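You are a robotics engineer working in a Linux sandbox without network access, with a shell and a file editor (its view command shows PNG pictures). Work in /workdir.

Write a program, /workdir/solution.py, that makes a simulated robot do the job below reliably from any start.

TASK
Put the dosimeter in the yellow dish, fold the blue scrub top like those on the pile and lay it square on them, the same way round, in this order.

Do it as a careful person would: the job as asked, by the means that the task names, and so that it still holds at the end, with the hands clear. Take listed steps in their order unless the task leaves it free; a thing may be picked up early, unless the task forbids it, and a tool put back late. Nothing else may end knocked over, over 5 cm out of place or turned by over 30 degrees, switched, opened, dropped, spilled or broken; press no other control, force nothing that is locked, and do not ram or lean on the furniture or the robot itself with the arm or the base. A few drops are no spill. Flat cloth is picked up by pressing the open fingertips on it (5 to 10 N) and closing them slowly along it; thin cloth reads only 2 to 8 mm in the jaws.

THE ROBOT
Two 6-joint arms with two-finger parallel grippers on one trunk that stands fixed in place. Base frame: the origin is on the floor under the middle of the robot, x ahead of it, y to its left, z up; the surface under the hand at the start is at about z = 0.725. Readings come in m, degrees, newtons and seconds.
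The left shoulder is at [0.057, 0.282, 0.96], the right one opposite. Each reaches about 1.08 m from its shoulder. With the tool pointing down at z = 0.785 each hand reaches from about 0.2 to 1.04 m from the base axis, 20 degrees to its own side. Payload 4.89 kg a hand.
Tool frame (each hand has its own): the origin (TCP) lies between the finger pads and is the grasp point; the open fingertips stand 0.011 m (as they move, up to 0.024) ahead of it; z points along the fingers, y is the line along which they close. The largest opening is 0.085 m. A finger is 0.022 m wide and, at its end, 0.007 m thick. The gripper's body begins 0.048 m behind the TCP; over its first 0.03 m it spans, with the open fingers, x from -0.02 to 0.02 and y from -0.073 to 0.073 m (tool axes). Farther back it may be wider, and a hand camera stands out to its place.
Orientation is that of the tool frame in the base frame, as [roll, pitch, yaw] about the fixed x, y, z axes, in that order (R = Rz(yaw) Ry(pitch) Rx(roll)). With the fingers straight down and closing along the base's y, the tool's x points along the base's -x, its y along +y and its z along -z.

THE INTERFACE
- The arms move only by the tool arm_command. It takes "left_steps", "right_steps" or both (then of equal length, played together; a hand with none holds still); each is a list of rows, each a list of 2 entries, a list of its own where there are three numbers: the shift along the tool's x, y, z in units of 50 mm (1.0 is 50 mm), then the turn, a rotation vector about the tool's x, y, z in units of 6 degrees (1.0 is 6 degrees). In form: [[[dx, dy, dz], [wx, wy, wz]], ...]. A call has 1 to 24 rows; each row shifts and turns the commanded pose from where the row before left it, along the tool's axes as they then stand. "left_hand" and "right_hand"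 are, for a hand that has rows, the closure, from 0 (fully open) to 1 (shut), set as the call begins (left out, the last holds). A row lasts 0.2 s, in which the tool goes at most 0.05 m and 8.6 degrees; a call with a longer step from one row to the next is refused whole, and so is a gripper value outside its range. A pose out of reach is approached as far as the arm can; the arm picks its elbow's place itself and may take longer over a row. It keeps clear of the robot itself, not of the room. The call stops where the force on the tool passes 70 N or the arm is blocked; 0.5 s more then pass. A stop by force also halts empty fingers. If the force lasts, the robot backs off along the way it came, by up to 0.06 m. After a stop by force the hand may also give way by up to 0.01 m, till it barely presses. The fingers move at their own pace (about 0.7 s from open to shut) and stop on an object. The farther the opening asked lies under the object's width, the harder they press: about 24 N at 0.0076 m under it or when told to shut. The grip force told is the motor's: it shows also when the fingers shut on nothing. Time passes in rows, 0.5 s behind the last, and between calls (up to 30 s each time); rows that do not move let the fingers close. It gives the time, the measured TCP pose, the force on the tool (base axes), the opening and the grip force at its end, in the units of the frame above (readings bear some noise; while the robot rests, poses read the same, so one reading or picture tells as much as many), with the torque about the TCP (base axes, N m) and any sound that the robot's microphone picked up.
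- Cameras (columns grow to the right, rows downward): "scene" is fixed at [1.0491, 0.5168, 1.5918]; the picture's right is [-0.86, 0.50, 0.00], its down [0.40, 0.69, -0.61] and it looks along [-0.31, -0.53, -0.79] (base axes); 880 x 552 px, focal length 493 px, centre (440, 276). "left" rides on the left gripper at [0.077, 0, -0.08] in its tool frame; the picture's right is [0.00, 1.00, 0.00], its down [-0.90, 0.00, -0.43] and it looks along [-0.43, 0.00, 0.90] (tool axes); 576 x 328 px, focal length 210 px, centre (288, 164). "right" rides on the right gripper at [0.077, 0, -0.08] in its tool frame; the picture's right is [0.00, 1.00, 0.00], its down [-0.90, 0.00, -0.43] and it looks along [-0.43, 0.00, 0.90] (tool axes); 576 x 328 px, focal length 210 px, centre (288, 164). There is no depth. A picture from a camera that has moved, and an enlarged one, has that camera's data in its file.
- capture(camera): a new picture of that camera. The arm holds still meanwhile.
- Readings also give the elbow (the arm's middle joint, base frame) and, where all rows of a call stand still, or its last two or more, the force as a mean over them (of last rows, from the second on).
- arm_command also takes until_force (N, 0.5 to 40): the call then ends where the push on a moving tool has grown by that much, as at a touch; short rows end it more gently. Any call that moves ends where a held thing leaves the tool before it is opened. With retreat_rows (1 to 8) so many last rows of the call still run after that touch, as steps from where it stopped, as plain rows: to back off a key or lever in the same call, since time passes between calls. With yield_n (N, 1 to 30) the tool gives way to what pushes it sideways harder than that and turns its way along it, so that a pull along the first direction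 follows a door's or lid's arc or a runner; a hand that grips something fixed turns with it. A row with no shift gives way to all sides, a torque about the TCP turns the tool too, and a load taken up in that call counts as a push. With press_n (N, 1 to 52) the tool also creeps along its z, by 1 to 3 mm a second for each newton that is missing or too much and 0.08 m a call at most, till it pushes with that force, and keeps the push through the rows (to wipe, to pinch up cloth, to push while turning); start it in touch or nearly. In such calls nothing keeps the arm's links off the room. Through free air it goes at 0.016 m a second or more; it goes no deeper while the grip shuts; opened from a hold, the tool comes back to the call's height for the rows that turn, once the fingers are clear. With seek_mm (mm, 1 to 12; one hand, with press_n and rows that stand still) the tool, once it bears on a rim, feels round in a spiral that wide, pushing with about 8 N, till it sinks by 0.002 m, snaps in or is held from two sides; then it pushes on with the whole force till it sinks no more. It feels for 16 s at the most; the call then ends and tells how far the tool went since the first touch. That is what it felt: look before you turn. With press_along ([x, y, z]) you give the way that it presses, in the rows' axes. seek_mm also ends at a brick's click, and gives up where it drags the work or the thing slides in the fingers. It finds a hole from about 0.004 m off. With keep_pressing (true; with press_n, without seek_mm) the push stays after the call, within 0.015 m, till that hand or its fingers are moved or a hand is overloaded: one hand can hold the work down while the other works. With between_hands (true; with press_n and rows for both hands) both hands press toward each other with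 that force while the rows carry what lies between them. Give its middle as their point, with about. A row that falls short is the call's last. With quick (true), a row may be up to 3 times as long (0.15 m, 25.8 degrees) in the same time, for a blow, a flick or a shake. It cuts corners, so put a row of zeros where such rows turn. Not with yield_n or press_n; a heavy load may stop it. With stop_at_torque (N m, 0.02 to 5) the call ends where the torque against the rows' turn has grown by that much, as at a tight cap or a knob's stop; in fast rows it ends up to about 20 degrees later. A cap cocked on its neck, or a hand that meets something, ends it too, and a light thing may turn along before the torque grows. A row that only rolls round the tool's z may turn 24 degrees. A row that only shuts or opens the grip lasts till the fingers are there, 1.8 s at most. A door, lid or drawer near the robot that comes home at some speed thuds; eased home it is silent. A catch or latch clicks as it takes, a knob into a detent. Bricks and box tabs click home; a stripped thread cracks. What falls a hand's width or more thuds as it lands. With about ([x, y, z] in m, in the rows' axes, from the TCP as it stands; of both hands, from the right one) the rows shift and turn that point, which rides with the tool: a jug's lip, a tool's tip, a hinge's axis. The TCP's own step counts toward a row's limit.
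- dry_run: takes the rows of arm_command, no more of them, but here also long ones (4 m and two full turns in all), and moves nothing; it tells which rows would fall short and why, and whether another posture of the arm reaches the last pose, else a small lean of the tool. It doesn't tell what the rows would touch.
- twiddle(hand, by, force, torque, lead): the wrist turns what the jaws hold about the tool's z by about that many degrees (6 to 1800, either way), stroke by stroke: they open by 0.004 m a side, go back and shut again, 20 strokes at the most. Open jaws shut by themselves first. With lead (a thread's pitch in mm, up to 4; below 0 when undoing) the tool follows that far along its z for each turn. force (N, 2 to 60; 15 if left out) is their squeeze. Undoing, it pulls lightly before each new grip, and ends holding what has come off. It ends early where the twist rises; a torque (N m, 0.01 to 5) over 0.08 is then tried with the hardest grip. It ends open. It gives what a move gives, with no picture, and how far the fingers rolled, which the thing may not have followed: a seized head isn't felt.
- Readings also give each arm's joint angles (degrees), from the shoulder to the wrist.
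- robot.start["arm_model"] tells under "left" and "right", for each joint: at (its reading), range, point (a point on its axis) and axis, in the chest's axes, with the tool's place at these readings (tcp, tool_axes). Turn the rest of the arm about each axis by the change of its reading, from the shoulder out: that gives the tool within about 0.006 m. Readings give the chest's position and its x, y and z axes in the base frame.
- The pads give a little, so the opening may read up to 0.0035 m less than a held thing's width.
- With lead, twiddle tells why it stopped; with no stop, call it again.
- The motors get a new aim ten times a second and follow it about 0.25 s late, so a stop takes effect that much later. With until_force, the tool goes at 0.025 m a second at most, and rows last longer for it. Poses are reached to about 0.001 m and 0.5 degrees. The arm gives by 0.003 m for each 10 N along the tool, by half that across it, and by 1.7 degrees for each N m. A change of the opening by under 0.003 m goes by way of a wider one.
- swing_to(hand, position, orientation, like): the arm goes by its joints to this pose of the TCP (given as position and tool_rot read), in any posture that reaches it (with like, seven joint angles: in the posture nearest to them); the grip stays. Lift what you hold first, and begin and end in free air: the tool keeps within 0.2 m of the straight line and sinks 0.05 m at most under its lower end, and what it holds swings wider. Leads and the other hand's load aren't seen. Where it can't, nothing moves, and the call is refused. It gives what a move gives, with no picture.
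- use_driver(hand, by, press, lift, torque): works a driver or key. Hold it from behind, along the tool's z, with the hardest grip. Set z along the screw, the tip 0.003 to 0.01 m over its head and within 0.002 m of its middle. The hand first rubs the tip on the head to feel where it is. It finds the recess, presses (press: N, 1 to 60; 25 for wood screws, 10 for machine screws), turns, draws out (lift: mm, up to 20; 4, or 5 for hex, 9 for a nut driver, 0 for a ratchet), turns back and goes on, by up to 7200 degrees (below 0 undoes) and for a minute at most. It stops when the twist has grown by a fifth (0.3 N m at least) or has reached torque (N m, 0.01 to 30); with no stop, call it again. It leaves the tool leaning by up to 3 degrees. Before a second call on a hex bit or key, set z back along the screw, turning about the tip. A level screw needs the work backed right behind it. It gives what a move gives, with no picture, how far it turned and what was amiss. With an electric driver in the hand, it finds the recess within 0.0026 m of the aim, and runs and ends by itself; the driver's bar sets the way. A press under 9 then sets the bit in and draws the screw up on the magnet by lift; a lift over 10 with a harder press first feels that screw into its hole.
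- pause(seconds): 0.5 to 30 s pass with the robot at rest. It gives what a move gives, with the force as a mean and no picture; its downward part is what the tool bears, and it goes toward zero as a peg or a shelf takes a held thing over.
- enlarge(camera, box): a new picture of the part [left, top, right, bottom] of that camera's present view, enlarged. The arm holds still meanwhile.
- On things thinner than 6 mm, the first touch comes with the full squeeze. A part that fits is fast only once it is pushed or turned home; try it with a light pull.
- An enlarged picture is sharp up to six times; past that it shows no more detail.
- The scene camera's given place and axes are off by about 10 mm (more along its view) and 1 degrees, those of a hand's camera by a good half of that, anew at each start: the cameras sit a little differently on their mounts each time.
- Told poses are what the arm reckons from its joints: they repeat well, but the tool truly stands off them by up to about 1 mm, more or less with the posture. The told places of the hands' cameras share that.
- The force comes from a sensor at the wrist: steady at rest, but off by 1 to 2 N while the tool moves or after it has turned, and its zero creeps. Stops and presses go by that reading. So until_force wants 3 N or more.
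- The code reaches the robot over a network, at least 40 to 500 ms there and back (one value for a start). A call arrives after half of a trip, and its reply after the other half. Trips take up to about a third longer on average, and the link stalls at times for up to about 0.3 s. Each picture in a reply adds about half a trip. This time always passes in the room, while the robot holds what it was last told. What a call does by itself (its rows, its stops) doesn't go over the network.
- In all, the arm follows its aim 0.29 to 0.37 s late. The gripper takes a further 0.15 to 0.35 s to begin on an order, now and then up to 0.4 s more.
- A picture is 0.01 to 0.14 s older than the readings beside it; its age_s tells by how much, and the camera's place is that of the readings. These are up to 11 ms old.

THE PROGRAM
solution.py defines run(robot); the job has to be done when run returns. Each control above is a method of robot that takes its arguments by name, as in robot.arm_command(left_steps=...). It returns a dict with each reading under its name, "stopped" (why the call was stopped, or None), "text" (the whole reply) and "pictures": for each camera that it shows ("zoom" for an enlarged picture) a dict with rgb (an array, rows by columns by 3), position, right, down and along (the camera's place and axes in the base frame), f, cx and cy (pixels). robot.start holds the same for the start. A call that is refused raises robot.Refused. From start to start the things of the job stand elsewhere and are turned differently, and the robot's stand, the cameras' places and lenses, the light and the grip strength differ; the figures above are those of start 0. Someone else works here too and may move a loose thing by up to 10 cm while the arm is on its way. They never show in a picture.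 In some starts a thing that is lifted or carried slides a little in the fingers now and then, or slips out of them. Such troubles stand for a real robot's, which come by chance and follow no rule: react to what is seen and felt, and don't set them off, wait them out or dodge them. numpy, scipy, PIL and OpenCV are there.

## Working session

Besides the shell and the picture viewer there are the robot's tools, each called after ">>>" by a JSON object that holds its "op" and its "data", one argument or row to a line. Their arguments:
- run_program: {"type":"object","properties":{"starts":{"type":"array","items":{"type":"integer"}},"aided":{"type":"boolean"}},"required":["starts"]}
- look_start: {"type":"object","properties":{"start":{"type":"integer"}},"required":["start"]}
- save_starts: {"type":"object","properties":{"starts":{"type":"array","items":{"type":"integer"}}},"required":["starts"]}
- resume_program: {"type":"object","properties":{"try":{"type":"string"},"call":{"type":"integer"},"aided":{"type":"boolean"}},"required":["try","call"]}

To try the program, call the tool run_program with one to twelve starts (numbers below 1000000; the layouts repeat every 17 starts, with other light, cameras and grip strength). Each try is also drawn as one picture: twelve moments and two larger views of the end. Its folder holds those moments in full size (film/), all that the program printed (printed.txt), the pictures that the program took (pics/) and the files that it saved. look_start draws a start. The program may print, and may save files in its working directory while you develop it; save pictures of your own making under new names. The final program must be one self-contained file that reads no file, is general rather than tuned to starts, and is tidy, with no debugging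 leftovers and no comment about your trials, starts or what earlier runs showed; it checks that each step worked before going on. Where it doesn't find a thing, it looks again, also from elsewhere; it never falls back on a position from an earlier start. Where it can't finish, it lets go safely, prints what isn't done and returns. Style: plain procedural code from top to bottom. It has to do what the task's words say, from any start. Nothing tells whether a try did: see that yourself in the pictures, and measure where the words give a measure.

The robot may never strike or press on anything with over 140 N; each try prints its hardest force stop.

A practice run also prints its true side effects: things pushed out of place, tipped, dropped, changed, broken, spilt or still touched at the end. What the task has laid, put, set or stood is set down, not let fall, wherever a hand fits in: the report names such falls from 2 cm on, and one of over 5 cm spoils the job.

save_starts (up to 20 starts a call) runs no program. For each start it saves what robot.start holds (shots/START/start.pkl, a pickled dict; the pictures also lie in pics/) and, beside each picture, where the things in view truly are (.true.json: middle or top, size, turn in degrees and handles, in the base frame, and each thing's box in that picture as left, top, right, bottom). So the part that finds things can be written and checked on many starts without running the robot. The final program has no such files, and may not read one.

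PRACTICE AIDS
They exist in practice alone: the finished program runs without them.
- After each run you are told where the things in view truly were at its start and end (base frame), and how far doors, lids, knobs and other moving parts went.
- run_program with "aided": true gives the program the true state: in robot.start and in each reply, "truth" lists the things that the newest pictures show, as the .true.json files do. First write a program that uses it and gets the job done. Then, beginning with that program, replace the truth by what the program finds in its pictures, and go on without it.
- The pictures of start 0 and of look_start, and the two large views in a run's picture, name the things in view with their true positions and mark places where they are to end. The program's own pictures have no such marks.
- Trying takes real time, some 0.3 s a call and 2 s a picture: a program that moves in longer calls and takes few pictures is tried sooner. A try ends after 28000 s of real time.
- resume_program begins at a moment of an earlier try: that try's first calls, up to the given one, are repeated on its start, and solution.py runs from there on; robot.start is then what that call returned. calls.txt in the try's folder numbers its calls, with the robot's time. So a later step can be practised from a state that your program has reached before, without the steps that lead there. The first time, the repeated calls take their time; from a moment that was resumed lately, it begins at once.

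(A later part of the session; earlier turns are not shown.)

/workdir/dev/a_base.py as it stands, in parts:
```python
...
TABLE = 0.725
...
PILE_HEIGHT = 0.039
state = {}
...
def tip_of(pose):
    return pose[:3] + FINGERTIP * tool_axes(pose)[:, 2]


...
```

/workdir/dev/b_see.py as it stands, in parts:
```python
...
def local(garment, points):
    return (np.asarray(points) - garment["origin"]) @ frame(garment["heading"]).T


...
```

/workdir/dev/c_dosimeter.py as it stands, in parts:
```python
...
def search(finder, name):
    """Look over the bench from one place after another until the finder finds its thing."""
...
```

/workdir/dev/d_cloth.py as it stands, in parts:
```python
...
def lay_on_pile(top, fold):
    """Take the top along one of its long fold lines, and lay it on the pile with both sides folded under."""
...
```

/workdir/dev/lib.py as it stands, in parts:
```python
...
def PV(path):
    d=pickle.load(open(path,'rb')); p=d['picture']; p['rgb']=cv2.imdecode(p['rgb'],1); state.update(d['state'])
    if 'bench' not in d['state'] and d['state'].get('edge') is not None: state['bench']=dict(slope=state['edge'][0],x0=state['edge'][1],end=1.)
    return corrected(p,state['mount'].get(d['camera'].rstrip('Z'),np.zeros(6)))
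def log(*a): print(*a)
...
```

```bash
cd /workdir; cat > dev/layinfo.py <<'EOF'
exec(open('/workdir/dev/lib.py').read())
import re
np.set_printoptions(precision=3,suppress=True,linewidth=250)
for d in sys.argv[1:]:
    txt=open(d+'/log.txt').read()
    for m in re.finditer(r'>> lay_on_pile.*?(<< lay_on_pile|TROUBLE)',txt,re.S):
        n=re.findall(r'pic(\d+) (\w+)',txt[:m.start()])[-1]; PV(d+'/v%03d_%s.pkl'%(int(n[0]),n[1])); p=state['pile']; print(d)
        f=lambda q:np.append(local(p,q[:2])+[p['width']/2,0],q[2]-TABLE-PILE_HEIGHT)
        L=m[0].split('\n')
        for i,l in enumerate(L):
            if 'peek' in l and ' l [' in L[i-1]:
                c=re.search(r'scene (\(.*)',L[i+1]); c=eval(c[1]) if c else None
                print('  tips',*[f(tip_of(np.array(eval(q),float))) for q in re.findall(r' [lr] \[([^\]]*)\]',L[i-1])],'| long hem,sleeve',*([f(np.array(c[0][k])) for k in (1,2)] if c else []))
EOF
python3 dev/layinfo.py runs/014_start38 runs/014_start26 runs/015_start26 runs/015_start19; cat dev/sc.py; ls runs/015_start26/*scene.pkl runs/015_start19/*scene.pkl
```

```text
runs/014_start38
  tips [0.229 0.336 0.521] [0.232 0.085 0.526] | long hem,sleeve [ 0.206 -0.008  0.197] [0.204 0.125 0.052]
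  tips [-0.015  0.337  0.286] [-0.013  0.084  0.285] | long hem,sleeve [0.044 0.012 0.001] [0.178 0.13  0.006]
  tips [0.257 0.336 0.022] [0.259 0.086 0.026] | long hem,sleeve [0.046 0.012 0.002] [0.178 0.129 0.001]
runs/014_start26
  tips [0.233 0.334 0.528] [0.231 0.083 0.527] | long hem,sleeve [0.207 0.033 0.184] [0.194 0.143 0.061]
  tips [-0.     0.345  0.289] [-0.012  0.092  0.286] | long hem,sleeve [0.051 0.046 0.002] [0.162 0.15  0.011]
  tips [0.258 0.336 0.025] [0.257 0.085 0.026] | long hem,sleeve [0.063 0.045 0.002] [0.164 0.148 0.002]
runs/015_start26
  tips [0.321 0.341 0.535] [0.321 0.078 0.537] | long hem,sleeve [0.314 0.018 0.205] [0.286 0.125 0.068]
  tips [0.    0.346 0.29 ] [-0.005  0.08   0.286] | long hem,sleeve [0.112 0.045 0.003] [0.237 0.143 0.003]
  tips [0.259 0.341 0.026] [0.259 0.078 0.028] | long hem,sleeve [0.114 0.045 0.002] [0.237 0.142 0.001]
runs/015_start19
  tips [0.321 0.337 0.531] [0.32  0.083 0.534] | long hem,sleeve [ 0.282 -0.018  0.228] [0.294 0.089 0.076]
  tips [-0.007  0.338  0.286] [-0.005  0.086  0.287] | long hem,sleeve [0.101 0.002 0.002] [0.231 0.104 0.002]
  tips [0.259 0.338 0.024] [0.258 0.084 0.026] | long hem,sleeve [0.101 0.002 0.002] [0.231 0.104 0.001]
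"""sc.py cols,w,h,radius,dz pkl...: scene views cropped round the pile"""
exec(open('/workdir/dev/lib.py').read())
cols,w,h,rad,dz=[float(x) for x in sys.argv[1].split(',')]; cols,w,h=int(cols),int(w),int(h); ims=[]
for p in sys.argv[2:]:
    v=PV(p); c=np.append(place(state['pile'],(0,.18)),TABLE+dz); m=to_pixels(v,c); r=v['f']*rad/length(c-v['position']); s=h/2/r
    M=np.array([[s,0,w/2-s*m[0]],[0,s,h/2-s*m[1]]]); im=cv2.warpAffine(v['rgb'],M,(w,h),flags=cv2.INTER_CUBIC)
    im=np.clip((im/255.)**.85*1.35*255,0,255).astype('u1'); cv2.putText(im,p.split('runs/')[-1][:-10],(4,14),0,.45,(255,0,0),1); ims.append(im)
tile(ims,cols)
runs/015_start19/v146_scene.pkl
runs/015_start19/v148_scene.pkl
runs/015_start19/v150_scene.pkl
runs/015_start19/v165_scene.pkl
runs/015_start26/v134_scene.pkl
runs/015_start26/v136_scene.pkl
runs/015_start26/v138_scene.pkl
runs/015_start26/v153_scene.pkl
```

```bash
cd /workdir; python3 dev/sc.py 4,420,380,0.36,0.1 $(ls runs/015_start26/*scene.pkl runs/015_start19/*scene.pkl)
```

```text
(no output)
```

View /workdir/pics/s.png

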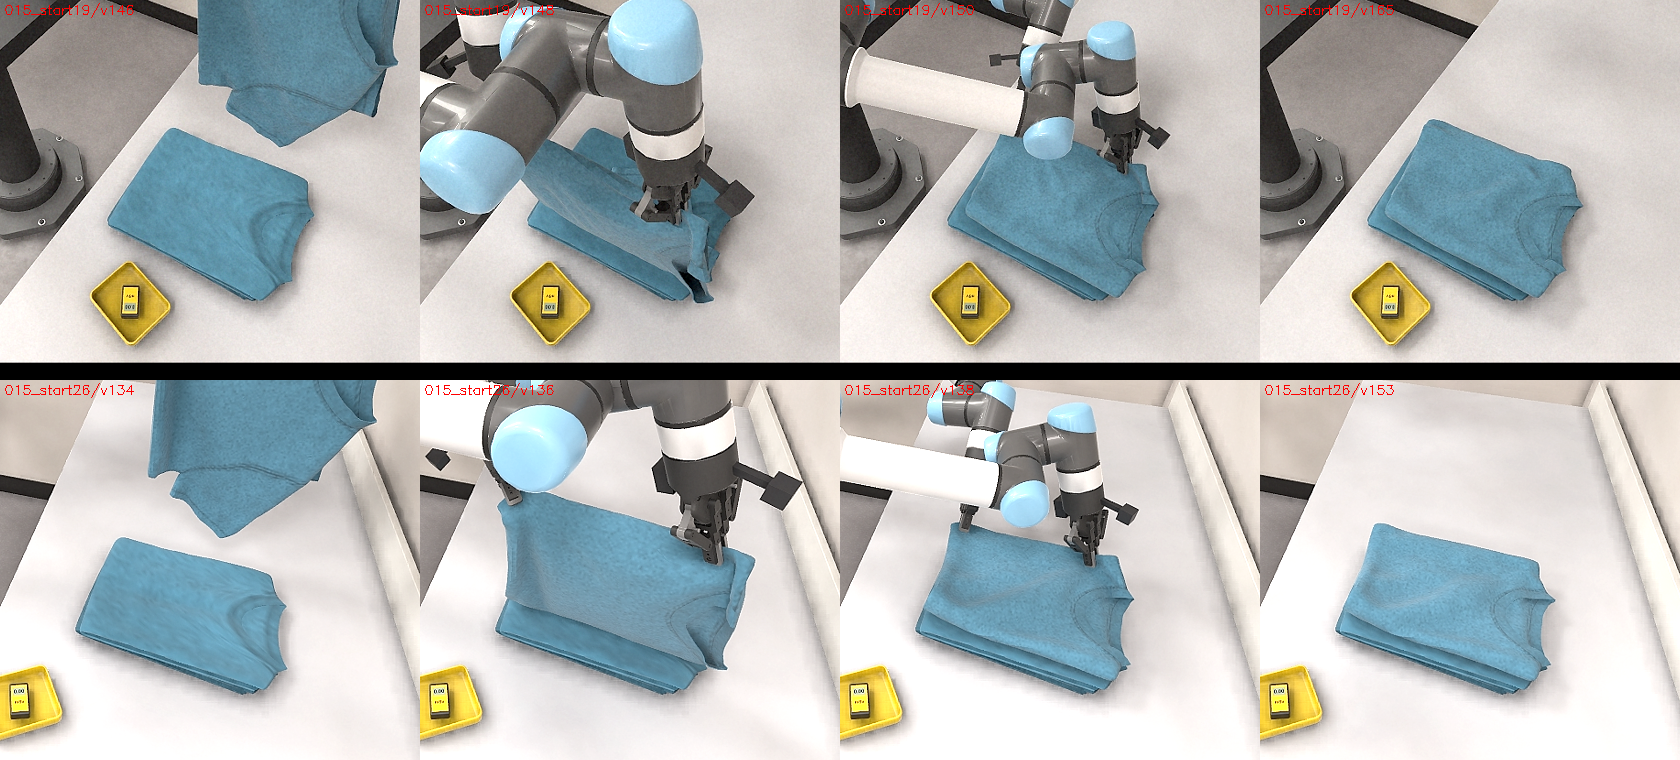

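```bash
cd /workdir; ls; ls dev; wc -l dev/a_base.py dev/b_see.py dev/c_dosimeter.py dev/d_cloth.py; cat dev/build.sh
```

```text
__pycache__
dev
pics
runs
shots
solution.py
start0
a_base.py
b_see.py
build.sh
c_dosimeter.py
d_cloth.py
dbg.py
dd.py
e1.py
e10.py
e11.py
e2.py
e3.py
e5.py
e6.py
e7.py
e8.py
e9.py
ev.sh
fin.py
gaps.py
hm.py
hm2.py
layinfo.py
layouts.json
lib.py
lib0.py
m4.sh
mkstate.py
mock.py
mock2.py
mock3.py
mock4.py
old2_d_cloth.txt
old3_d_cloth.txt
old4_b_see.txt
old4_d_cloth.txt
old5_d_cloth.txt
old6_a_base.txt
old6_b_see.txt
old6_c_dosimeter.txt
old6_d_cloth.txt
old_d_cloth.txt
pk.py
sc.py
sheet.py
st.py
tops.py
turn.py
vis.py
x1.py
x2.py
  346 dev/a_base.py
  230 dev/b_see.py
  140 dev/c_dosimeter.py
  475 dev/d_cloth.py
 1191 total
#!/bin/sh
cd /workdir/dev; cat a_base.py b_see.py c_dosimeter.py d_cloth.py dbg.py "$@" > ../solution.py; python3 -m pyflakes ../solution.py 2>/dev/null; python3 -m py_compile ../solution.py
```

```bash
cd /workdir; cat dev/a_base.py
```

```text
"""Put the dosimeter in the dish, then spread, fold and pile the scrub top.

A hand's pose is six numbers: the TCP's x, y, z, the lean of the fingers away from straight
down (degrees toward +x and toward +y) and the yaw (degrees; 0 closes along y, camera behind).
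"""
import itertools

import cv2
import numpy as np
from scipy import ndimage
from scipy.optimize import least_squares
from scipy.spatial import cKDTree
from scipy.spatial.transform import Rotation

TABLE = 0.725
HANDS = ("left", "right")
SIDE = {"left": 1, "right": -1}
OTHER = {"left": "right", "right": "left"}
FOOT = {"left": np.array([0.06, 0.42]), "right": np.array([0.06, -0.42])}
SHOULDER_Z, UPPER_ARM, ELBOW_WIDTH, FOREARM = 0.96, 0.425, 0.17, 0.392
WRIST_OFFSET, WRIST_LINK, TOOL_LENGTH = 0.134, 0.1, 0.242
FULL_OPENING, FINGERTIP, FINGER_WIDTH = 0.085, 0.022, 0.022
CAMERA = np.array([0.077, 0, -0.08])
BRISK = 0.42
DOSIMETER_SIZE, DOSIMETER_HEIGHT, DISH_HEIGHT, DISH_FLOOR = (0.032, 0.056), 0.017, 0.022, 0.004
PILE_HEIGHT = 0.039

state = {}


class Trouble(Exception):
    """A step has not worked."""


class OutOfReach(Trouble):
    """The arms cannot take up the poses that a step needs."""


# ---------------------------------------------------------------- geometry

def unit(degrees):
    return np.array([np.cos(np.radians(degrees)), np.sin(np.radians(degrees))])


def heading(vector):
    return float(np.degrees(np.arctan2(vector[1], vector[0])))


def wrap(degrees, period=360.0):
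    return (degrees + period / 2) % period - period / 2


def length(vector):
    return float(np.linalg.norm(vector))


def make_pose(xy, z, yaw=0.0, lean=(0.0, 0.0)):
    return np.array([xy[0], xy[1], z, lean[0], lean[1], yaw], float)


def tool_axes(pose):
    lean, yaw = (cv2.Rodrigues(np.radians(turn))[0] for turn in ([pose[4], -pose[3], 0.0], [0.0, 0.0, pose[5]]))
    return lean @ yaw * [-1, 1, -1]


def tip_pose(point, yaw, lean):
    """The pose that has the fingertips at this point, with their lowest corner at its height."""
    pose = make_pose(point, point[2], yaw, lean)
    axes = tool_axes(pose)
    pose[:3] += [0, 0, FINGER_WIDTH / 2 * abs(axes[2, 0])] - FINGERTIP * axes[:, 2]
    return pose


def tip_of(pose):
    return pose[:3] + FINGERTIP * tool_axes(pose)[:, 2]


def bearing(hand, xy):
    return heading(np.asarray(xy[:2]) - FOOT[hand])


def arm_posture(hand, pose):
    """Spare reach, wrist bend and roll at this pose, and the places of the arm's joints from the TCP back."""
    mirror = np.array([1, SIDE[hand], 1])
    axes = tool_axes(pose)
    x, z = axes[:, 0] * mirror, axes[:, 2] * mirror
    shoulder = np.append(FOOT["left"], SHOULDER_Z)
    wrist = pose[:3] * mirror - TOOL_LENGTH * z - shoulder
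    pan = np.arctan2(wrist[1], wrist[0]) + np.arcsin(WRIST_OFFSET / max(length(wrist[:2]), WRIST_OFFSET))
    out, across = np.array([np.cos(pan), np.sin(pan), 0]), np.array([-np.sin(pan), np.cos(pan), 0])
    pitch = np.arctan2(z @ out, -z[2])
    link = out * np.cos(pitch) + [0, 0, np.sin(pitch)]
    forearm_end = wrist - WRIST_LINK * link + WRIST_OFFSET * across
    stretch = length(forearm_end)
    rise = np.arctan2(forearm_end[2], forearm_end @ out) + np.arccos(
        np.clip((UPPER_ARM ** 2 + stretch ** 2 - FOREARM ** 2) / (2 * UPPER_ARM * stretch), -1, 1))
    elbow = UPPER_ARM * (out * np.cos(rise) + [0, 0, np.sin(rise)])
    roll = np.degrees(np.arctan2(x @ np.cross(z, link), -x @ link))
    expected = SIDE[hand] * pose[5] - np.degrees(pan)
    joints = np.array([wrist + TOOL_LENGTH * z, wrist, wrist - WRIST_LINK * link, forearm_end, elbow,
                       elbow - ELBOW_WIDTH * across, -WRIST_OFFSET * across])
    return {"spare": UPPER_ARM + FOREARM - stretch, "bend": np.degrees(np.arcsin(z @ across)),
            "roll": expected + wrap(roll - expected), "joints": (joints + shoulder) * mirror,
            "camera": pose[:3] + axes @ CAMERA}


def over_pile(point, margin):
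    return "pile" in state and cv2.pointPolygonTest(corners(state["pile"], margin).astype(np.float32), point[:2], False) > 0


def reachable(hand, pose, spare=0.012):
    posture = arm_posture(hand, pose)
    return (spare < posture["spare"] < 0.6 and abs(posture["bend"]) < 66 and abs(posture["roll"]) < 168
            and posture["joints"][3, 2] > TABLE + 0.125
            and ("bench" not in state or posture["joints"][:, 1].max() < state["bench"]["end"] + 0.065)
            and posture["camera"][2] > TABLE + 0.045 + 0.025 * over_pile(posture["camera"], 0.025))


def clearance(postures):
    """How far the two arms stay from each other, each taken as a chain of balls from its camera to its shoulder."""
    balls = [np.vstack([posture["camera"], resampled(posture["joints"], 0.04)[2:]]) for posture in postures]
    radii = [np.interp(range(len(chain)), (0, 1, 17, 20), (0.03, 0.055, 0.055, 0.08)) for chain in balls]
    return (np.linalg.norm(balls[0][:, None] - balls[1], axis=2) - radii[0][:, None] - radii[1]).min()


def best_poses(choices):
    """For each hand one of its (cost, place, yaw, lean) choices: the cheapest in reach that keep the arms apart."""
    within = {hand: [] for hand in choices}
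    for hand, found in within.items():
        for cost, point, yaw, lean in sorted(choices[hand], key=lambda choice: choice[0]):
            pose = tip_pose(point, yaw, lean)
            if reachable(hand, pose):
                found.append((cost, pose, arm_posture(hand, pose)))
            if len(found) == 30:
                break
        if not found:
            raise OutOfReach(f"the {hand} hand cannot reach {np.round(point, 2)}")
    for picks in sorted(itertools.product(*within.values()), key=lambda picks: sum(pick[0] for pick in picks)):
        if len(picks) == 1 or clearance([pick[2] for pick in picks]) > 0.025:
            return {hand: pick[1] for hand, pick in zip(within, picks)}
    raise OutOfReach("the arms would be in each other's way")


def grip_choices(hand, xy, z, closing, turns=(0,), roll_to_come=0.0):
    """Ways to set both fingertips down at a place, closing along this direction or one turned from it."""
    choices = []
    for yaw, turn, lean in itertools.product(wrap(closing - 90, 180) + np.array([-180, 0, 180]), turns, range(-36, 37, 6)):
        rolls = np.abs(yaw + turn - bearing(hand, xy) + np.array([0, roll_to_come]))
        cost = abs(lean) + abs(turn) + rolls.sum() / 12 + 2 * max(rolls.max() - 150, 0)
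        choices.append((cost, np.append(xy, z), yaw + turn, lean * unit(yaw + turn)))
    return choices


def carry_choices(hand, point, yaw, lean):
    """Ways to have the fingertips at a point in the air with about this yaw and lean."""
    outward = bearing(hand, point)
    return [(more + abs(aside) / 4 + abs(turn), point, yaw + turn, lean + more * unit(outward + aside))
            for more in range(0, 121, 6) for aside in (0, -40, 40) for turn in (0, -30, 30, -60, 60)
            if more or not aside]


# ---------------------------------------------------------------- motion

def reading(hand, name):
    return state["reply"][f"{hand}_{name}"]


def pose_of(hand):
    axes = Rotation.from_euler("xyz", reading(hand, "tool_rot"), degrees=True).as_matrix()
    lean = np.degrees(np.arccos(np.clip(-axes[2, 2], -1, 1))) * unit(heading(axes[:, 2]))
    pose = np.concatenate([reading(hand, "position"), lean, [0.0]])
    twist = tool_axes(pose).T @ axes
    joints = reading(hand, "joint angles")
    expected = SIDE[hand] * (joints[-1] - joints[0])
    pose[5] = expected + wrap(-heading(twist[:, 0]) - expected)
    return pose


def shifted(pose, dx=0.0, dy=0.0, dz=0.0):
    return pose + [dx, dy, dz, 0, 0, 0]


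def above(hand, pose, height):
    """A pose over this one, and a little nearer to the arm so that it is in reach as well."""
    return shifted(pose, *(-1.8 * height ** 2 * unit(bearing(hand, pose))), height)


def command(rows, opening=None, **options):
    arguments = {f"{hand}_steps": steps for hand, steps in rows.items()}
    for hand, width in (opening or {}).items():
        arguments[f"{hand}_hand"] = float(np.clip(1 - width / FULL_OPENING, 0, 1))
    try:
        state["reply"] = state["robot"].arm_command(**arguments, **options)
    except state["robot"].Refused as refusal:
        return f"the move was refused ({refusal})"
    return state["reply"]["stopped"]


def move(ways, speed=0.24, opening=None, **options):
    """Take each named hand through its pose or list of poses; gives why it stopped short, if it did."""
    ways = {hand: np.vstack([pose_of(hand), way]) for hand, way in ways.items()}
    quick = speed > 0.245
    most_shift, most_turn = speed * 0.2, 16.0 if quick else 8.0
    samples = {hand: [way[0]] for hand, way in ways.items()}
    for leg in range(max(len(way) for way in ways.values()) - 1):
        legs = {hand: way[min(leg + 1, len(way) - 1)] - samples[hand][-1] for hand, way in ways.items()}
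        count = int(np.ceil(max(max(length(d[:3]) / most_shift, (length(d[3:5]) + abs(d[5])) / most_turn, 1)
                                for d in legs.values())))
        for hand, difference in legs.items():
            begin = samples[hand][-1]
            samples[hand] += [begin + difference * (k + 1) / count for k in range(count)]
    rows = {hand: [] for hand in ways}
    for hand, poses in samples.items():
        frames = [tool_axes(pose) for pose in poses]
        for k in range(len(poses) - 1):
            shift = frames[k].T @ (poses[k + 1][:3] - poses[k][:3])
            turn = Rotation.from_matrix(frames[k].T @ frames[k + 1]).as_rotvec(degrees=True)
            rows[hand].append([(shift / 0.05).tolist(), (turn / 6).tolist()])
    if quick:
        options["quick"] = True
    for first in range(0, max(len(steps) for steps in rows.values()), 24):
        stopped = command({hand: steps[first:first + 24] for hand, steps in rows.items()},
                          opening if first == 0 else None, **options)
        if stopped:
            return stopped
    short = [hand for hand, way in ways.items() if length(pose_of(hand)[:3] - way[-1, :3]) > 0.03]
    return f"the {short[0]} hand fell short" if short else None


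def set_fingers(opening, rows=1, **options):
    return command({hand: [[[0, 0, 0], [0, 0, 0]]] * rows for hand in opening}, opening, **options)


def rest_pose(hand):
    return make_pose([0.42, 0.42 * SIDE[hand]], TABLE + 0.36)


# ---------------------------------------------------------------- pictures

def corrected(picture, mount):
    """The picture with its camera's place and axes put right by the mount's error (m, radians)."""
    axes = np.column_stack([picture["right"], picture["down"], picture["along"]])
    return {"rgb": picture["rgb"], "f": picture["f"], "middle": np.array([picture["cx"], picture["cy"]]) - 0.5,
            "position": picture["position"] + axes @ mount[:3],
            "axes": axes @ Rotation.from_rotvec(mount[3:]).as_matrix()}


def raw_picture(camera):
    return state["robot"].capture(camera=camera)["pictures"][camera]


def raw_close_up(camera, view, point, radius):
    """An enlarged picture of what lies within the radius round a point of the camera's present view."""
    size = np.array(view["rgb"].shape[1::-1])
    half = np.clip(view["f"] * radius / length(point - view["position"]), 28, size[1] / 2) * size / size[1]
    middle = np.clip(to_pixels(view, point), half, size - half)
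    box = np.round(np.concatenate([middle - half, middle + half])).astype(int).tolist()
    return state["robot"].enlarge(camera=camera, box=box)["pictures"]["zoom"]


def look(camera):
    return corrected(raw_picture(camera), state["mount"][camera])


def look_closer(camera, view, point, radius):
    return corrected(raw_close_up(camera, view, point, radius), state["mount"][camera])


def to_pixels(view, points):
    local = (np.asarray(points) - view["position"]) @ view["axes"]
    return view["middle"] + view["f"] * local[..., :2] / np.maximum(local[..., 2:], 1e-3)


def rays(view, pixels):
    flat = (np.asarray(pixels, float) - view["middle"]) / view["f"]
    return np.concatenate([flat, np.ones_like(flat[..., :1])], -1) @ view["axes"].T


def to_level(view, pixels, z):
    """Where the pixels' lines of sight meet the level plane at height z."""
    ray = rays(view, pixels)
    return view["position"][:2] + ray[..., :2] * (z - view["position"][2]) / np.minimum(ray[..., 2:], -1e-3)


def viewing_pose(hand, target, distance, yaw=0.0, lean=(0.0, 0.0), spot=(0.0, -0.1)):
    """A pose from which the target shows at this spot of the picture (right, down; in focal lengths)."""
    sight = np.array([-0.43, 0, 0.90]) + spot[0] * np.array([0, 1, 0]) + spot[1] * np.array([-0.90, 0, -0.43])
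    offset = CAMERA + distance * sight / length(sight)
    for extra in range(0, 90, 4):
        pose = make_pose([0, 0], 0, yaw, np.asarray(lean) + extra * unit(bearing(hand, target)))
        pose[:3] = target - tool_axes(pose) @ offset
        if reachable(hand, pose, 0.015):
            return pose
    raise Trouble(f"the {hand} hand cannot look at {np.round(target, 2)}")


def yellow_mask(rgb):
    red, green, blue = cv2.GaussianBlur(rgb, (0, 0), 0.6).astype(float).transpose(2, 0, 1)
    return np.minimum(red, green) - blue > 0.3 * red + 12


def yellow_patches(view, z):
    """The yellow patches of a picture as level rectangles at height z."""
    mask = yellow_mask(view["rgb"])
    labels, count = ndimage.label(ndimage.binary_dilation(mask, iterations=3))
    patches = []
    for label in range(1, count + 1):
        pixels = np.argwhere(mask & (labels == label))[:, ::-1]
        if len(pixels) < 25:
            continue
        centre, size, angle = cv2.minAreaRect((to_level(view, pixels, z) * 1000).astype(np.float32))
        patches.append({"centre": np.array(centre) / 1000, "z": z, "size": np.sort(size) / 1000,
                        "along": angle if size[0] > size[1] else angle + 90})
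    return patches


def find_yellow(view, z, size, slack):
    """The patch on the bench that is nearest to this size, or None."""
    misfit = lambda patch: np.abs(patch["size"] / size - 1).max()
    patches = [patch for patch in yellow_patches(view, z) if misfit(patch) < slack
               and 0.5 < patch["centre"][0] < 1.15 and abs(patch["centre"][1]) < 0.98]
    return min(patches, key=misfit, default=None)


def find_dosimeter(view):
    """The dosimeter's yellow label, on the bench or else on the pile, or None."""
    for floor in (0, PILE_HEIGHT):
        label = find_yellow(view, TABLE + floor + DOSIMETER_HEIGHT, [0.028, 0.049], 0.25)
        if label and over_pile(label["centre"], 0) == bool(floor):
            return label
    return None


def find_dish(view):
    return find_yellow(view, TABLE + DISH_HEIGHT, [0.1, 0.12], 0.15)


def holds_dosimeter(view, dish):
    """Whether the dosimeter's case and display, which are not yellow, show in the dish and clear of its rim."""
    steps = np.linspace(-0.43, 0.43, 87)
    shares = np.stack(np.meshgrid(steps, steps), -1)
    points = place({"origin": dish["centre"], "heading": dish["along"]}, shares * dish["size"])
    red, _, blue = sample(view, view["rgb"], points, TABLE + DISH_HEIGHT).transpose(2, 0, 1)
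    yellowness = (red - blue) / (red + blue + 1)
    dull = (yellowness < 0.45 * np.median(yellowness)) & (red < 1.1 * np.median(red))
    return dull.mean() > 0.015 and np.abs(shares[dull].mean(0)).max() < 0.3
```

```bash
cd /workdir; cat dev/b_see.py dev/c_dosimeter.py
```

```text
# ---------------------------------------------------------------- the bench and the cloth in pictures

CELL = 0.002
GRID = np.stack(np.meshgrid(np.arange(0.4, 1.3, CELL), np.arange(-0.9, 1.1, CELL), indexing="ij"), -1)

# Half of the top's edge, from the back of the neck round to the hem: (across, down from the neck points).
HALF_TOP = np.array([(0, 0.016), (0.04, 0.012), (0.074, 0), (0.086, 0.015), (0.14, 0.039), (0.2, 0.068),
                     (0.36, 0.186), (0.255, 0.297), (0.22, 0.272), (0.225, 0.665), (0, 0.665)])
FRONT_NECKLINE = np.array([(0, 0.108), (0.026, 0.103), (0.053, 0.084), (0.074, 0.054)])
TOP_LENGTH, HALF_BODY, HALF_SPAN = HALF_TOP[-1, 1], HALF_TOP[-2, 0], HALF_TOP[6, 0]


def blueness(rgb):
    """Positive where the picture is clearly bluer than the bench."""
    red, _, blue = cv2.GaussianBlur(rgb.astype(np.float32), (0, 0), 0.6).transpose(2, 0, 1)
    tint = (blue - red) / (blue + red + 12)
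    return tint - np.percentile(tint, 35) - 0.13


def sample(view, image, points, z):
    """The image's values where these points of the level plane at height z show in the view."""
    points = np.concatenate([points, np.full_like(points[..., :1], z)], -1)
    pixels = to_pixels(view, points).astype(np.float32)
    return cv2.remap(image.astype(np.float32), pixels, None, cv2.INTER_LINEAR)


def in_picture(view, points, z):
    pixels = to_pixels(view, np.concatenate([points, np.full_like(points[..., :1], z)], -1))
    return np.all((pixels > 3) & (pixels < np.array(view["rgb"].shape[1::-1]) - 4), -1)


def cloth_map(view, z):
    return sample(view, blueness(view["rgb"]), GRID, z) > 0


def to_cells(points):
    return np.round((np.asarray(points) - GRID[0, 0])[..., ::-1] / CELL).astype(np.int32)


def resampled(line, step):
    along = np.append(0, np.cumsum(np.linalg.norm(np.diff(line, axis=0), axis=1)))
    return np.stack([np.interp(np.arange(0, along[-1], step), along, column) for column in line.T], -1)


def outlines(mask):
    """The anticlockwise outlines of a map's large patches, the largest first."""
    mask = cv2.morphologyEx(mask.astype(np.uint8), cv2.MORPH_CLOSE, np.ones((3, 3)))
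    found = []
    for contour in sorted(cv2.findContours(mask, cv2.RETR_EXTERNAL, cv2.CHAIN_APPROX_NONE)[0],
                          key=cv2.contourArea, reverse=True):
        if cv2.contourArea(contour) * CELL ** 2 > 0.02:
            line = ndimage.gaussian_filter1d(GRID[contour[:, 0, 1], contour[:, 0, 0]], 1.0, axis=0, mode="wrap")
            found.append(resampled(np.vstack([line, line[:1]]), CELL))
    return found


def frame(degrees):
    """Rows: the way across a garment (to the left when its collar is ahead) and the way down it."""
    return np.array([unit(degrees + 90), -unit(degrees)])


def place(garment, points):
    return garment["origin"] + np.asarray(points) @ frame(garment["heading"])


def local(garment, points):
    return (np.asarray(points) - garment["origin"]) @ frame(garment["heading"]).T


def first_step(view, lines):
    """The size and the number of the first of these lines on the bench along which the brightness steps sharply."""
    shades = sample(view, np.log(cv2.GaussianBlur(view["rgb"].mean(2), (0, 0), 0.8) + 8), lines, TABLE)
    seen = in_picture(view, lines, TABLE)
    steps = np.abs(np.median((shades[4:] - shades[:-4]) * (seen[4:] & seen[:-4]), axis=1))
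    peaks = np.flatnonzero((steps > 0.04) & (steps == ndimage.maximum_filter1d(steps, 15)))
    return (steps[peaks[0]], peaks[0] + 2) if len(peaks) else (0.0, 0)


def find_bench(view):
    """The bench's near edge as x = slope y + x0 and the y of its left end, or None."""
    pile = corners(state["pile"])
    ys, slopes = view["position"][1] + np.linspace(-0.3, 0.3, 61), np.linspace(-0.09, 0.09, 19)
    xs = pile[:, 0].min() - np.arange(-0.01, 0.3, 0.002)
    steps = [first_step(view, np.stack(np.broadcast_arrays(xs[:, None] + slope * (ys - ys.mean()), ys), -1))
             for slope in slopes]
    (sharpness, number), slope = max(zip(steps, slopes))
    edge = {"origin": np.array([xs[number], ys.mean()]), "heading": -np.degrees(slope)}
    lines = place(edge, np.stack(np.meshgrid(np.arange(0.1, 0.8, 0.003), np.linspace(-0.13, -0.02, 23), indexing="ij"), -1))
    end_sharpness, number = first_step(view, lines)
    if not (sharpness and end_sharpness):
        return None
    return {"slope": slope, "x0": edge["origin"] @ [1, -slope], "end": lines[number, :, 1].mean()}


def bench_edge(y):
    return state["bench"]["slope"] * y + state["bench"]["x0"]


def fit_rectangle(outline, degrees):
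    """The rectangle, headed about this way, that the middle parts of the outline's four sides follow."""
    box = {"origin": (outline.min(0) + outline.max(0)) / 2, "heading": degrees}
    for _ in range(3):
        points = local(box, outline)
        low, high = points.min(0), points.max(0)
        share = (points - low) / (high - low)
        sides = [points[(np.abs(share[:, 1] - 0.55) < 0.33) & (np.abs(share[:, 0] - k) < 0.5)] for k in (0, 1)]
        ends = [points[(np.abs(share[:, 0] - 0.5) < 0.2) & (np.abs(share[:, 1] - k) < 0.5)] for k in (0, 1)]
        (right, left), (top, bottom) = [np.median(s[:, 0]) for s in sides], [np.median(e[:, 1]) for e in ends]
        top -= HALF_TOP[1, 1]
        slope = np.mean([np.polyfit(side[:, 1], side[:, 0], 1)[0] for side in sides])
        box = {"origin": place(box, [(left + right) / 2, top]), "heading": box["heading"] - np.degrees(slope),
               "width": left - right, "length": bottom - top}
    return box


def find_pile(view):
    """The blue patch that is a rectangle of a folded garment's size, or None."""
    z = TABLE + 0.5 * PILE_HEIGHT
    for outline in outlines(cloth_map(view, z)):
        _, size, angle = cv2.minAreaRect(outline.astype(np.float32))
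        if (0.24 < min(size) < 0.35 and 0.33 < max(size) < 0.45 and in_picture(view, outline, z).all()
                and cv2.contourArea(outline.astype(np.float32)) > 0.86 * size[0] * size[1]):
            return fit_rectangle(outline, wrap(angle if size[0] > size[1] else angle + 90, 180))
    return None


def corners(box, margin=0.0):
    half, bottom = box["width"] / 2 + margin, box["length"] + margin
    return place(box, [(half, -margin), (half, bottom), (-half, bottom), (-half, -margin)])


def find_loose_cloth(view):
    """The outline of the cloth beside the pile, or None."""
    mask = cloth_map(view, TABLE + 0.004).astype(np.uint8)
    foot = corners(state["pile"], 0.012)
    top = to_level(view, to_pixels(view, np.column_stack([foot, [TABLE + PILE_HEIGHT] * 4])), TABLE)
    cv2.fillConvexPoly(mask, cv2.convexHull(to_cells(np.vstack([foot, top]))), 0)
    return next(iter(outlines(mask)), None)


def directions(line, reach, mode="wrap"):
    index = np.arange(len(line))
    way = np.take(line, index + reach, 0, mode=mode) - np.take(line, index - reach, 0, mode=mode)
    return way / np.maximum(np.linalg.norm(way, axis=1, keepdims=True), 1e-9)


PATTERN = resampled(np.vstack([HALF_TOP, HALF_TOP[-2::-1] * [-1, 1]]), 0.004)
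PATTERN_WAYS = directions(PATTERN, 1)
OUT, DOWN = np.abs(PATTERN[:, 0]), PATTERN[:, 1]
PARTS = {"collar": (OUT < 0.1) & (DOWN < 0.1), "shoulder": (OUT >= 0.1) & (OUT < 0.21) & (DOWN < 0.1),
         "sleeve": (OUT >= 0.21) & (DOWN < 0.3), "flank": (OUT > 0.2) & (DOWN > 0.3) & (DOWN < 0.5),
         "corner": np.hypot(OUT - HALF_BODY, DOWN - TOP_LENGTH) < 0.1}


def on_bench(outline):
    """The part of an outline that is not hanging over the bench's edge, and its directions."""
    kept = outline[:, 0] > bench_edge(outline[:, 1]) - 0.035
    return outline[kept], directions(outline, 2)[kept]


def snap(top, outline, weight, slack):
    """The top's place moved till its weighted edge follows the outline, with how well each bit of the edge does."""
    points, ways = on_bench(outline)
    tree, top = cKDTree(points), dict(top)
    for widen in (2.5, 2.0, 1.5, 1.2, 1.0, 1.0, 1.0):
        edge = place(top, PATTERN)
        distance, nearest = tree.query(edge)
        alike = np.sum(PATTERN_WAYS @ frame(top["heading"]) * ways[nearest], 1)
        fit = np.exp(-(distance / slack / widen) ** 2 - 10 * (1 - alike) / widen)
        normal = ways[nearest] @ [[0, 1], [-1, 0]]
        rows = np.column_stack([normal, np.sum((edge - top["origin"]) * ways[nearest], 1)])
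        gaps = np.sum((points[nearest] - edge) * normal, 1)
        trusted = rows.T * fit * weight
        step = np.linalg.solve(trusted @ rows + np.diag([0.3, 0.3, 0.02]), trusted @ gaps)
        top.update(origin=top["origin"] + step[:2], heading=wrap(top["heading"] + np.degrees(step[2])))
    return dict(top, fit=fit, score=float(fit @ weight) * 0.004)


def fit_top(seen):
    """The place of a flat top, headed to the right, whose near edge the most of the seen outline follows."""
    points, ways = (each[::3] for each in on_bench(seen["outline"]))
    weight = np.select([PARTS["collar"], PATTERN[:, 0] > 0, DOWN < 0.3], [2.0, 0.0, 1.3], 0.4)
    guesses = []
    for degrees in range(-164, -48, 4):
        found, own = np.nonzero(ways @ (PATTERN_WAYS @ frame(degrees)).T > 0.96)
        origins = points[found] - PATTERN[own] @ frame(degrees)
        votes, xs, ys = np.histogram2d(*origins.T, [np.arange(0.4, 1.3, 0.008), np.arange(-0.6, 1.1, 0.008)],
                                       weights=weight[own])
        votes = ndimage.gaussian_filter(votes, 1.0)
        row, column = np.unravel_index(votes.argmax(), votes.shape)
        guesses.append((votes.max(), {"origin": np.array([xs[row], ys[column]]) + 0.004, "heading": degrees}))
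    guesses = sorted(guesses, key=lambda guess: -guess[0])[:14]
    return max((snap(seen | top, seen["outline"], weight, 0.014) for _, top in guesses), key=lambda top: top["score"])


def find_neckline(view, top, z):
    """The top's place moved to where the dark seam of its front neckline shows, or None."""
    seam = resampled(np.vstack([FRONT_NECKLINE[:0:-1] * [-1, 1], FRONT_NECKLINE]), 0.003)
    outward = directions(seam, 3, "clip") @ [[0, 1], [-1, 0]]
    shifts = np.array(list(itertools.product(np.arange(-0.039, 0.04, 0.0015), repeat=2)))
    seams = np.vstack([seam * [narrowed, 1] + shifts[:, None] for narrowed in (1.0, 0.89)])
    blur = 0.0013 * view["f"] / length(np.append(top["origin"], z) - view["position"])
    shades = cv2.GaussianBlur(np.log(view["rgb"][..., 1:].mean(2) + 1), (0, 0), blur)
    on, beside = (sample(view, shades, place(top, seams + out * outward), z) for out in (0, 0.007))
    contrasts = np.median(ndimage.gaussian_filter1d(beside - on, 2, axis=1), axis=1)
    if contrasts.max() < 0.07:
        return None
    return dict(top, origin=place(top, shifts[contrasts.argmax() % len(shifts)]))


def grain(rgb):
    """The weave of the cloth in a picture, brought to an even strength, and zero elsewhere."""
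    cloth = ndimage.binary_erosion(blueness(rgb) > 0, iterations=2).astype(float)
    shade = np.log(rgb.mean(2) + 4) * cloth
    fine, coarse = (ndimage.gaussian_filter(shade, blur) / (ndimage.gaussian_filter(cloth, blur) + 1e-6) for blur in (0.8, 3))
    detail = (fine - coarse) * cloth
    return detail / np.sqrt(ndimage.gaussian_filter(detail ** 2, 3) + 1e-6)


def cloth_heights(views, points):
    """The height over the bench at which the weave agrees best in the views, for a map of points; -1 off the cloth."""
    heights, grains, agreement = np.arange(0, 0.13, 0.002), [grain(view["rgb"]) for view in views], []
    for height in heights:
        seen = [sample(view, image, points, TABLE + height) for view, image in zip(views, grains)]
        agreement.append(cv2.GaussianBlur(sum(a * b for a, b in itertools.combinations(seen, 2)), (0, 0), 2.5))
    best = np.max(agreement, 0)
    cloth = ndimage.binary_opening(ndimage.binary_fill_holes(best > 0.5 * np.percentile(best, 70)), iterations=3)
    return np.where(cloth, ndimage.median_filter(heights[np.argmax(agreement, 0)], 9), -1)


# ---------------------------------------------------------------- looking round, and the dosimeter

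SEARCH_SPOTS = (("right", (0.82, -0.3), 0), ("left", (0.8, 0.15), 0), ("right", (0.8, -0.1), 70),
                ("left", (0.8, -0.1), -70), ("right", (0.85, -0.6), -40), ("left", (0.85, 0.5), 40))
MOUNT_VIEWS = ((0, 0.45, (0, -0.1)), (80, 0.4, (-0.7, -0.2)), (80, 0.24, (0, -0.3)),
               (0, 0.24, (0, -0.1)), (-80, 0.24, (0, -0.3)), (-80, 0.4, (0.7, -0.2)))


def view_from(hand, pose):
    """Take this hand to the pose and the other one, if it is free, out of the way, and look."""
    ways = {hand: pose} if state["holding"] else {OTHER[hand]: rest_pose(OTHER[hand]), hand: pose}
    if move(ways, BRISK, {each: FULL_OPENING for each in ways}):
        for each in ways:
            move({each: ways[each]})
    return look(hand)


def search(finder, name):
    """Look over the bench from one place after another until the finder finds its thing."""
    for hand, spot, yaw in SEARCH_SPOTS:
        view = view_from(hand, viewing_pose(hand, np.append(spot, TABLE), 0.58, yaw, spot=(0, -0.14)))
        found = finder(view)
        if found is None:
            found = finder(look_closer(hand, view, np.append(spot, TABLE), 0.2))
        if found is not None:
            return found
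    raise Trouble(f"the {name} is nowhere to be seen")


def locate(hand, finder, name, last_seen, distance):
    """Find a thing from right above, beginning where it was last seen."""
    for yaw in (0, 50, -50, 0):
        last_seen = last_seen or search(finder, name)
        target = np.append(last_seen["centre"], last_seen["z"])
        view = view_from(hand, viewing_pose(hand, target, distance, bearing(hand, target) + yaw, spot=(0, -0.25)))
        last_seen = finder(view)
        if last_seen and length(last_seen["centre"] - target[:2]) < 0.05:
            return last_seen
    raise Trouble(f"the {name} cannot be made out")


def calibrate(hand, dosimeter):
    """Learn how the hand's camera sits on its mount from how the dosimeter shows from several sides."""
    for turn in (0, 20, -20):
        dosimeter = locate(hand, find_dosimeter, "dosimeter", dosimeter, 0.28)
        target = np.append(dosimeter["centre"], dosimeter["z"])
        sightings = []
        for yaw, distance, spot in MOUNT_VIEWS:
            view = view_from(hand, viewing_pose(hand, target, distance, bearing(hand, target) + yaw + turn, spot=spot))
            picture = raw_close_up(hand, view, target, 0.09)
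            view = corrected(picture, state["mount"][hand])
            found = find_dosimeter(view)
            if found:
                sightings.append((picture, to_pixels(view, np.append(found["centre"], target[2]))))

        def misses(guess):
            angles = [(to_pixels(corrected(picture, guess[:6]), np.append(guess[6:], target[2])) - pixel) / picture["f"]
                      for picture, pixel in sightings]
            return np.concatenate([np.ravel(angles) / 0.002, guess[:3] / 0.006, guess[3:6] / 0.01])

        if len(sightings) >= 5:
            fit = least_squares(misses, np.append(np.zeros(6), target[:2]))
            if np.abs(fit.fun[:-6]).max() < 3:
                state["mount"][hand] = fit.x[:6]
                break
    return dosimeter


def middle_of(pile):
    return np.append(place(pile, (0, pile["length"] / 2)), TABLE + PILE_HEIGHT)


def look_at_pile(shift=(0.0, 0.0)):
    pose = viewing_pose("right", middle_of(state["pile"]), 0.5, 0, (-8, 0), (0, -0.12))
    return view_from("right", shifted(pose, *shift))


def measure_pile():
    """Look where the pile is now; where other cloth touches it, its place stays as it was last seen."""
    state["pile"] = find_pile(look_at_pile()) or state["pile"]
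    return state["pile"]


def look_round():
    """Find the pile, the dosimeter and the bench's edges, and calibrate the hands' cameras; gives the dosimeter."""
    state["pile"] = search(find_pile, "pile")
    dosimeter = calibrate("right", calibrate("left", None))
    pile_side = corners(measure_pile())[:, 1].max()
    for aside in (0.42, 0.5, 0.36):
        bench = find_bench(view_from("left", make_pose([0.58, pile_side + aside], TABLE + 0.5, 0, (3, 0))))
        if bench:
            state["bench"] = bench
            return dosimeter
    raise Trouble("the bench's edges cannot be made out")


def lower_until_touch(hand, pose):
    """Come down on the pose and a little beyond it; gives how far over it the touch came."""
    move({hand: shifted(pose, dz=-0.004)}, 0.04, until_force=4)
    return pose_of(hand)[2] - pose[2]


def carry_dosimeter(hand, dosimeter, target, floor):
    """Take the dosimeter, carry it just clear of the pile and set it down at the target, this high over the bench."""
    foot = dosimeter["z"] - DOSIMETER_HEIGHT
    grip = best_poses({hand: grip_choices(hand, dosimeter["centre"], foot + 0.003, dosimeter["along"] + 90, (0, 90))})[hand]
    across = DOSIMETER_SIZE[int(abs(wrap(grip[5] - dosimeter["along"], 180)) > 45)]
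    move({hand: [above(hand, grip, 0.1), shifted(grip, dz=0.035)]}, opening={hand: across + 0.026})
    move({hand: grip}, 0.05, until_force=6)
    if pose_of(hand)[2] < grip[2] + 0.008:
        set_fingers({hand: 0.0})
        if abs(reading(hand, "finger_gap") - across) < 0.008:
            clear, turn = PILE_HEIGHT + 0.009, bearing(hand, target) - bearing(hand, grip)
            begin = shifted(grip, dz=TABLE + clear - foot)
            end = tip_pose(np.append(target, 0), grip[5] + turn, length(grip[3:5]) * unit(heading(grip[3:5]) + turn))
            end[2] = begin[2]
            if not move({hand: [begin] * 3 + [end] * 2}, 0.18):
                if lower_until_touch(hand, shifted(end, dz=floor - clear)) > 0.013:
                    move({hand: [end] * 3 + [begin] * 2}, 0.18)
                    lower_until_touch(hand, grip)
        set_fingers({hand: across + 0.012})
    move({hand: [above(hand, pose_of(hand), height) for height in (0.03, 0.1)]})


def put_dosimeter_in_dish(dosimeter):
    dish = None
    for _ in range(8):
        dish = locate("right", find_dish, "dish", dish, 0.3)
        if holds_dosimeter(look("right"), dish):
            return
        dosimeter = locate("right", find_dosimeter, "dosimeter", dosimeter, 0.25)
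        try:
            carry_dosimeter("right", dosimeter, dish["centre"], DISH_FLOOR)
        except OutOfReach:
            move({"right": rest_pose("right")}, BRISK)
            x, y = dosimeter["centre"]
            carry_dosimeter("left", dosimeter, np.array([max(x - 0.15, bench_edge(y) + 0.06), y]), 0.0)
    raise Trouble("the dosimeter does not get into the dish")
```

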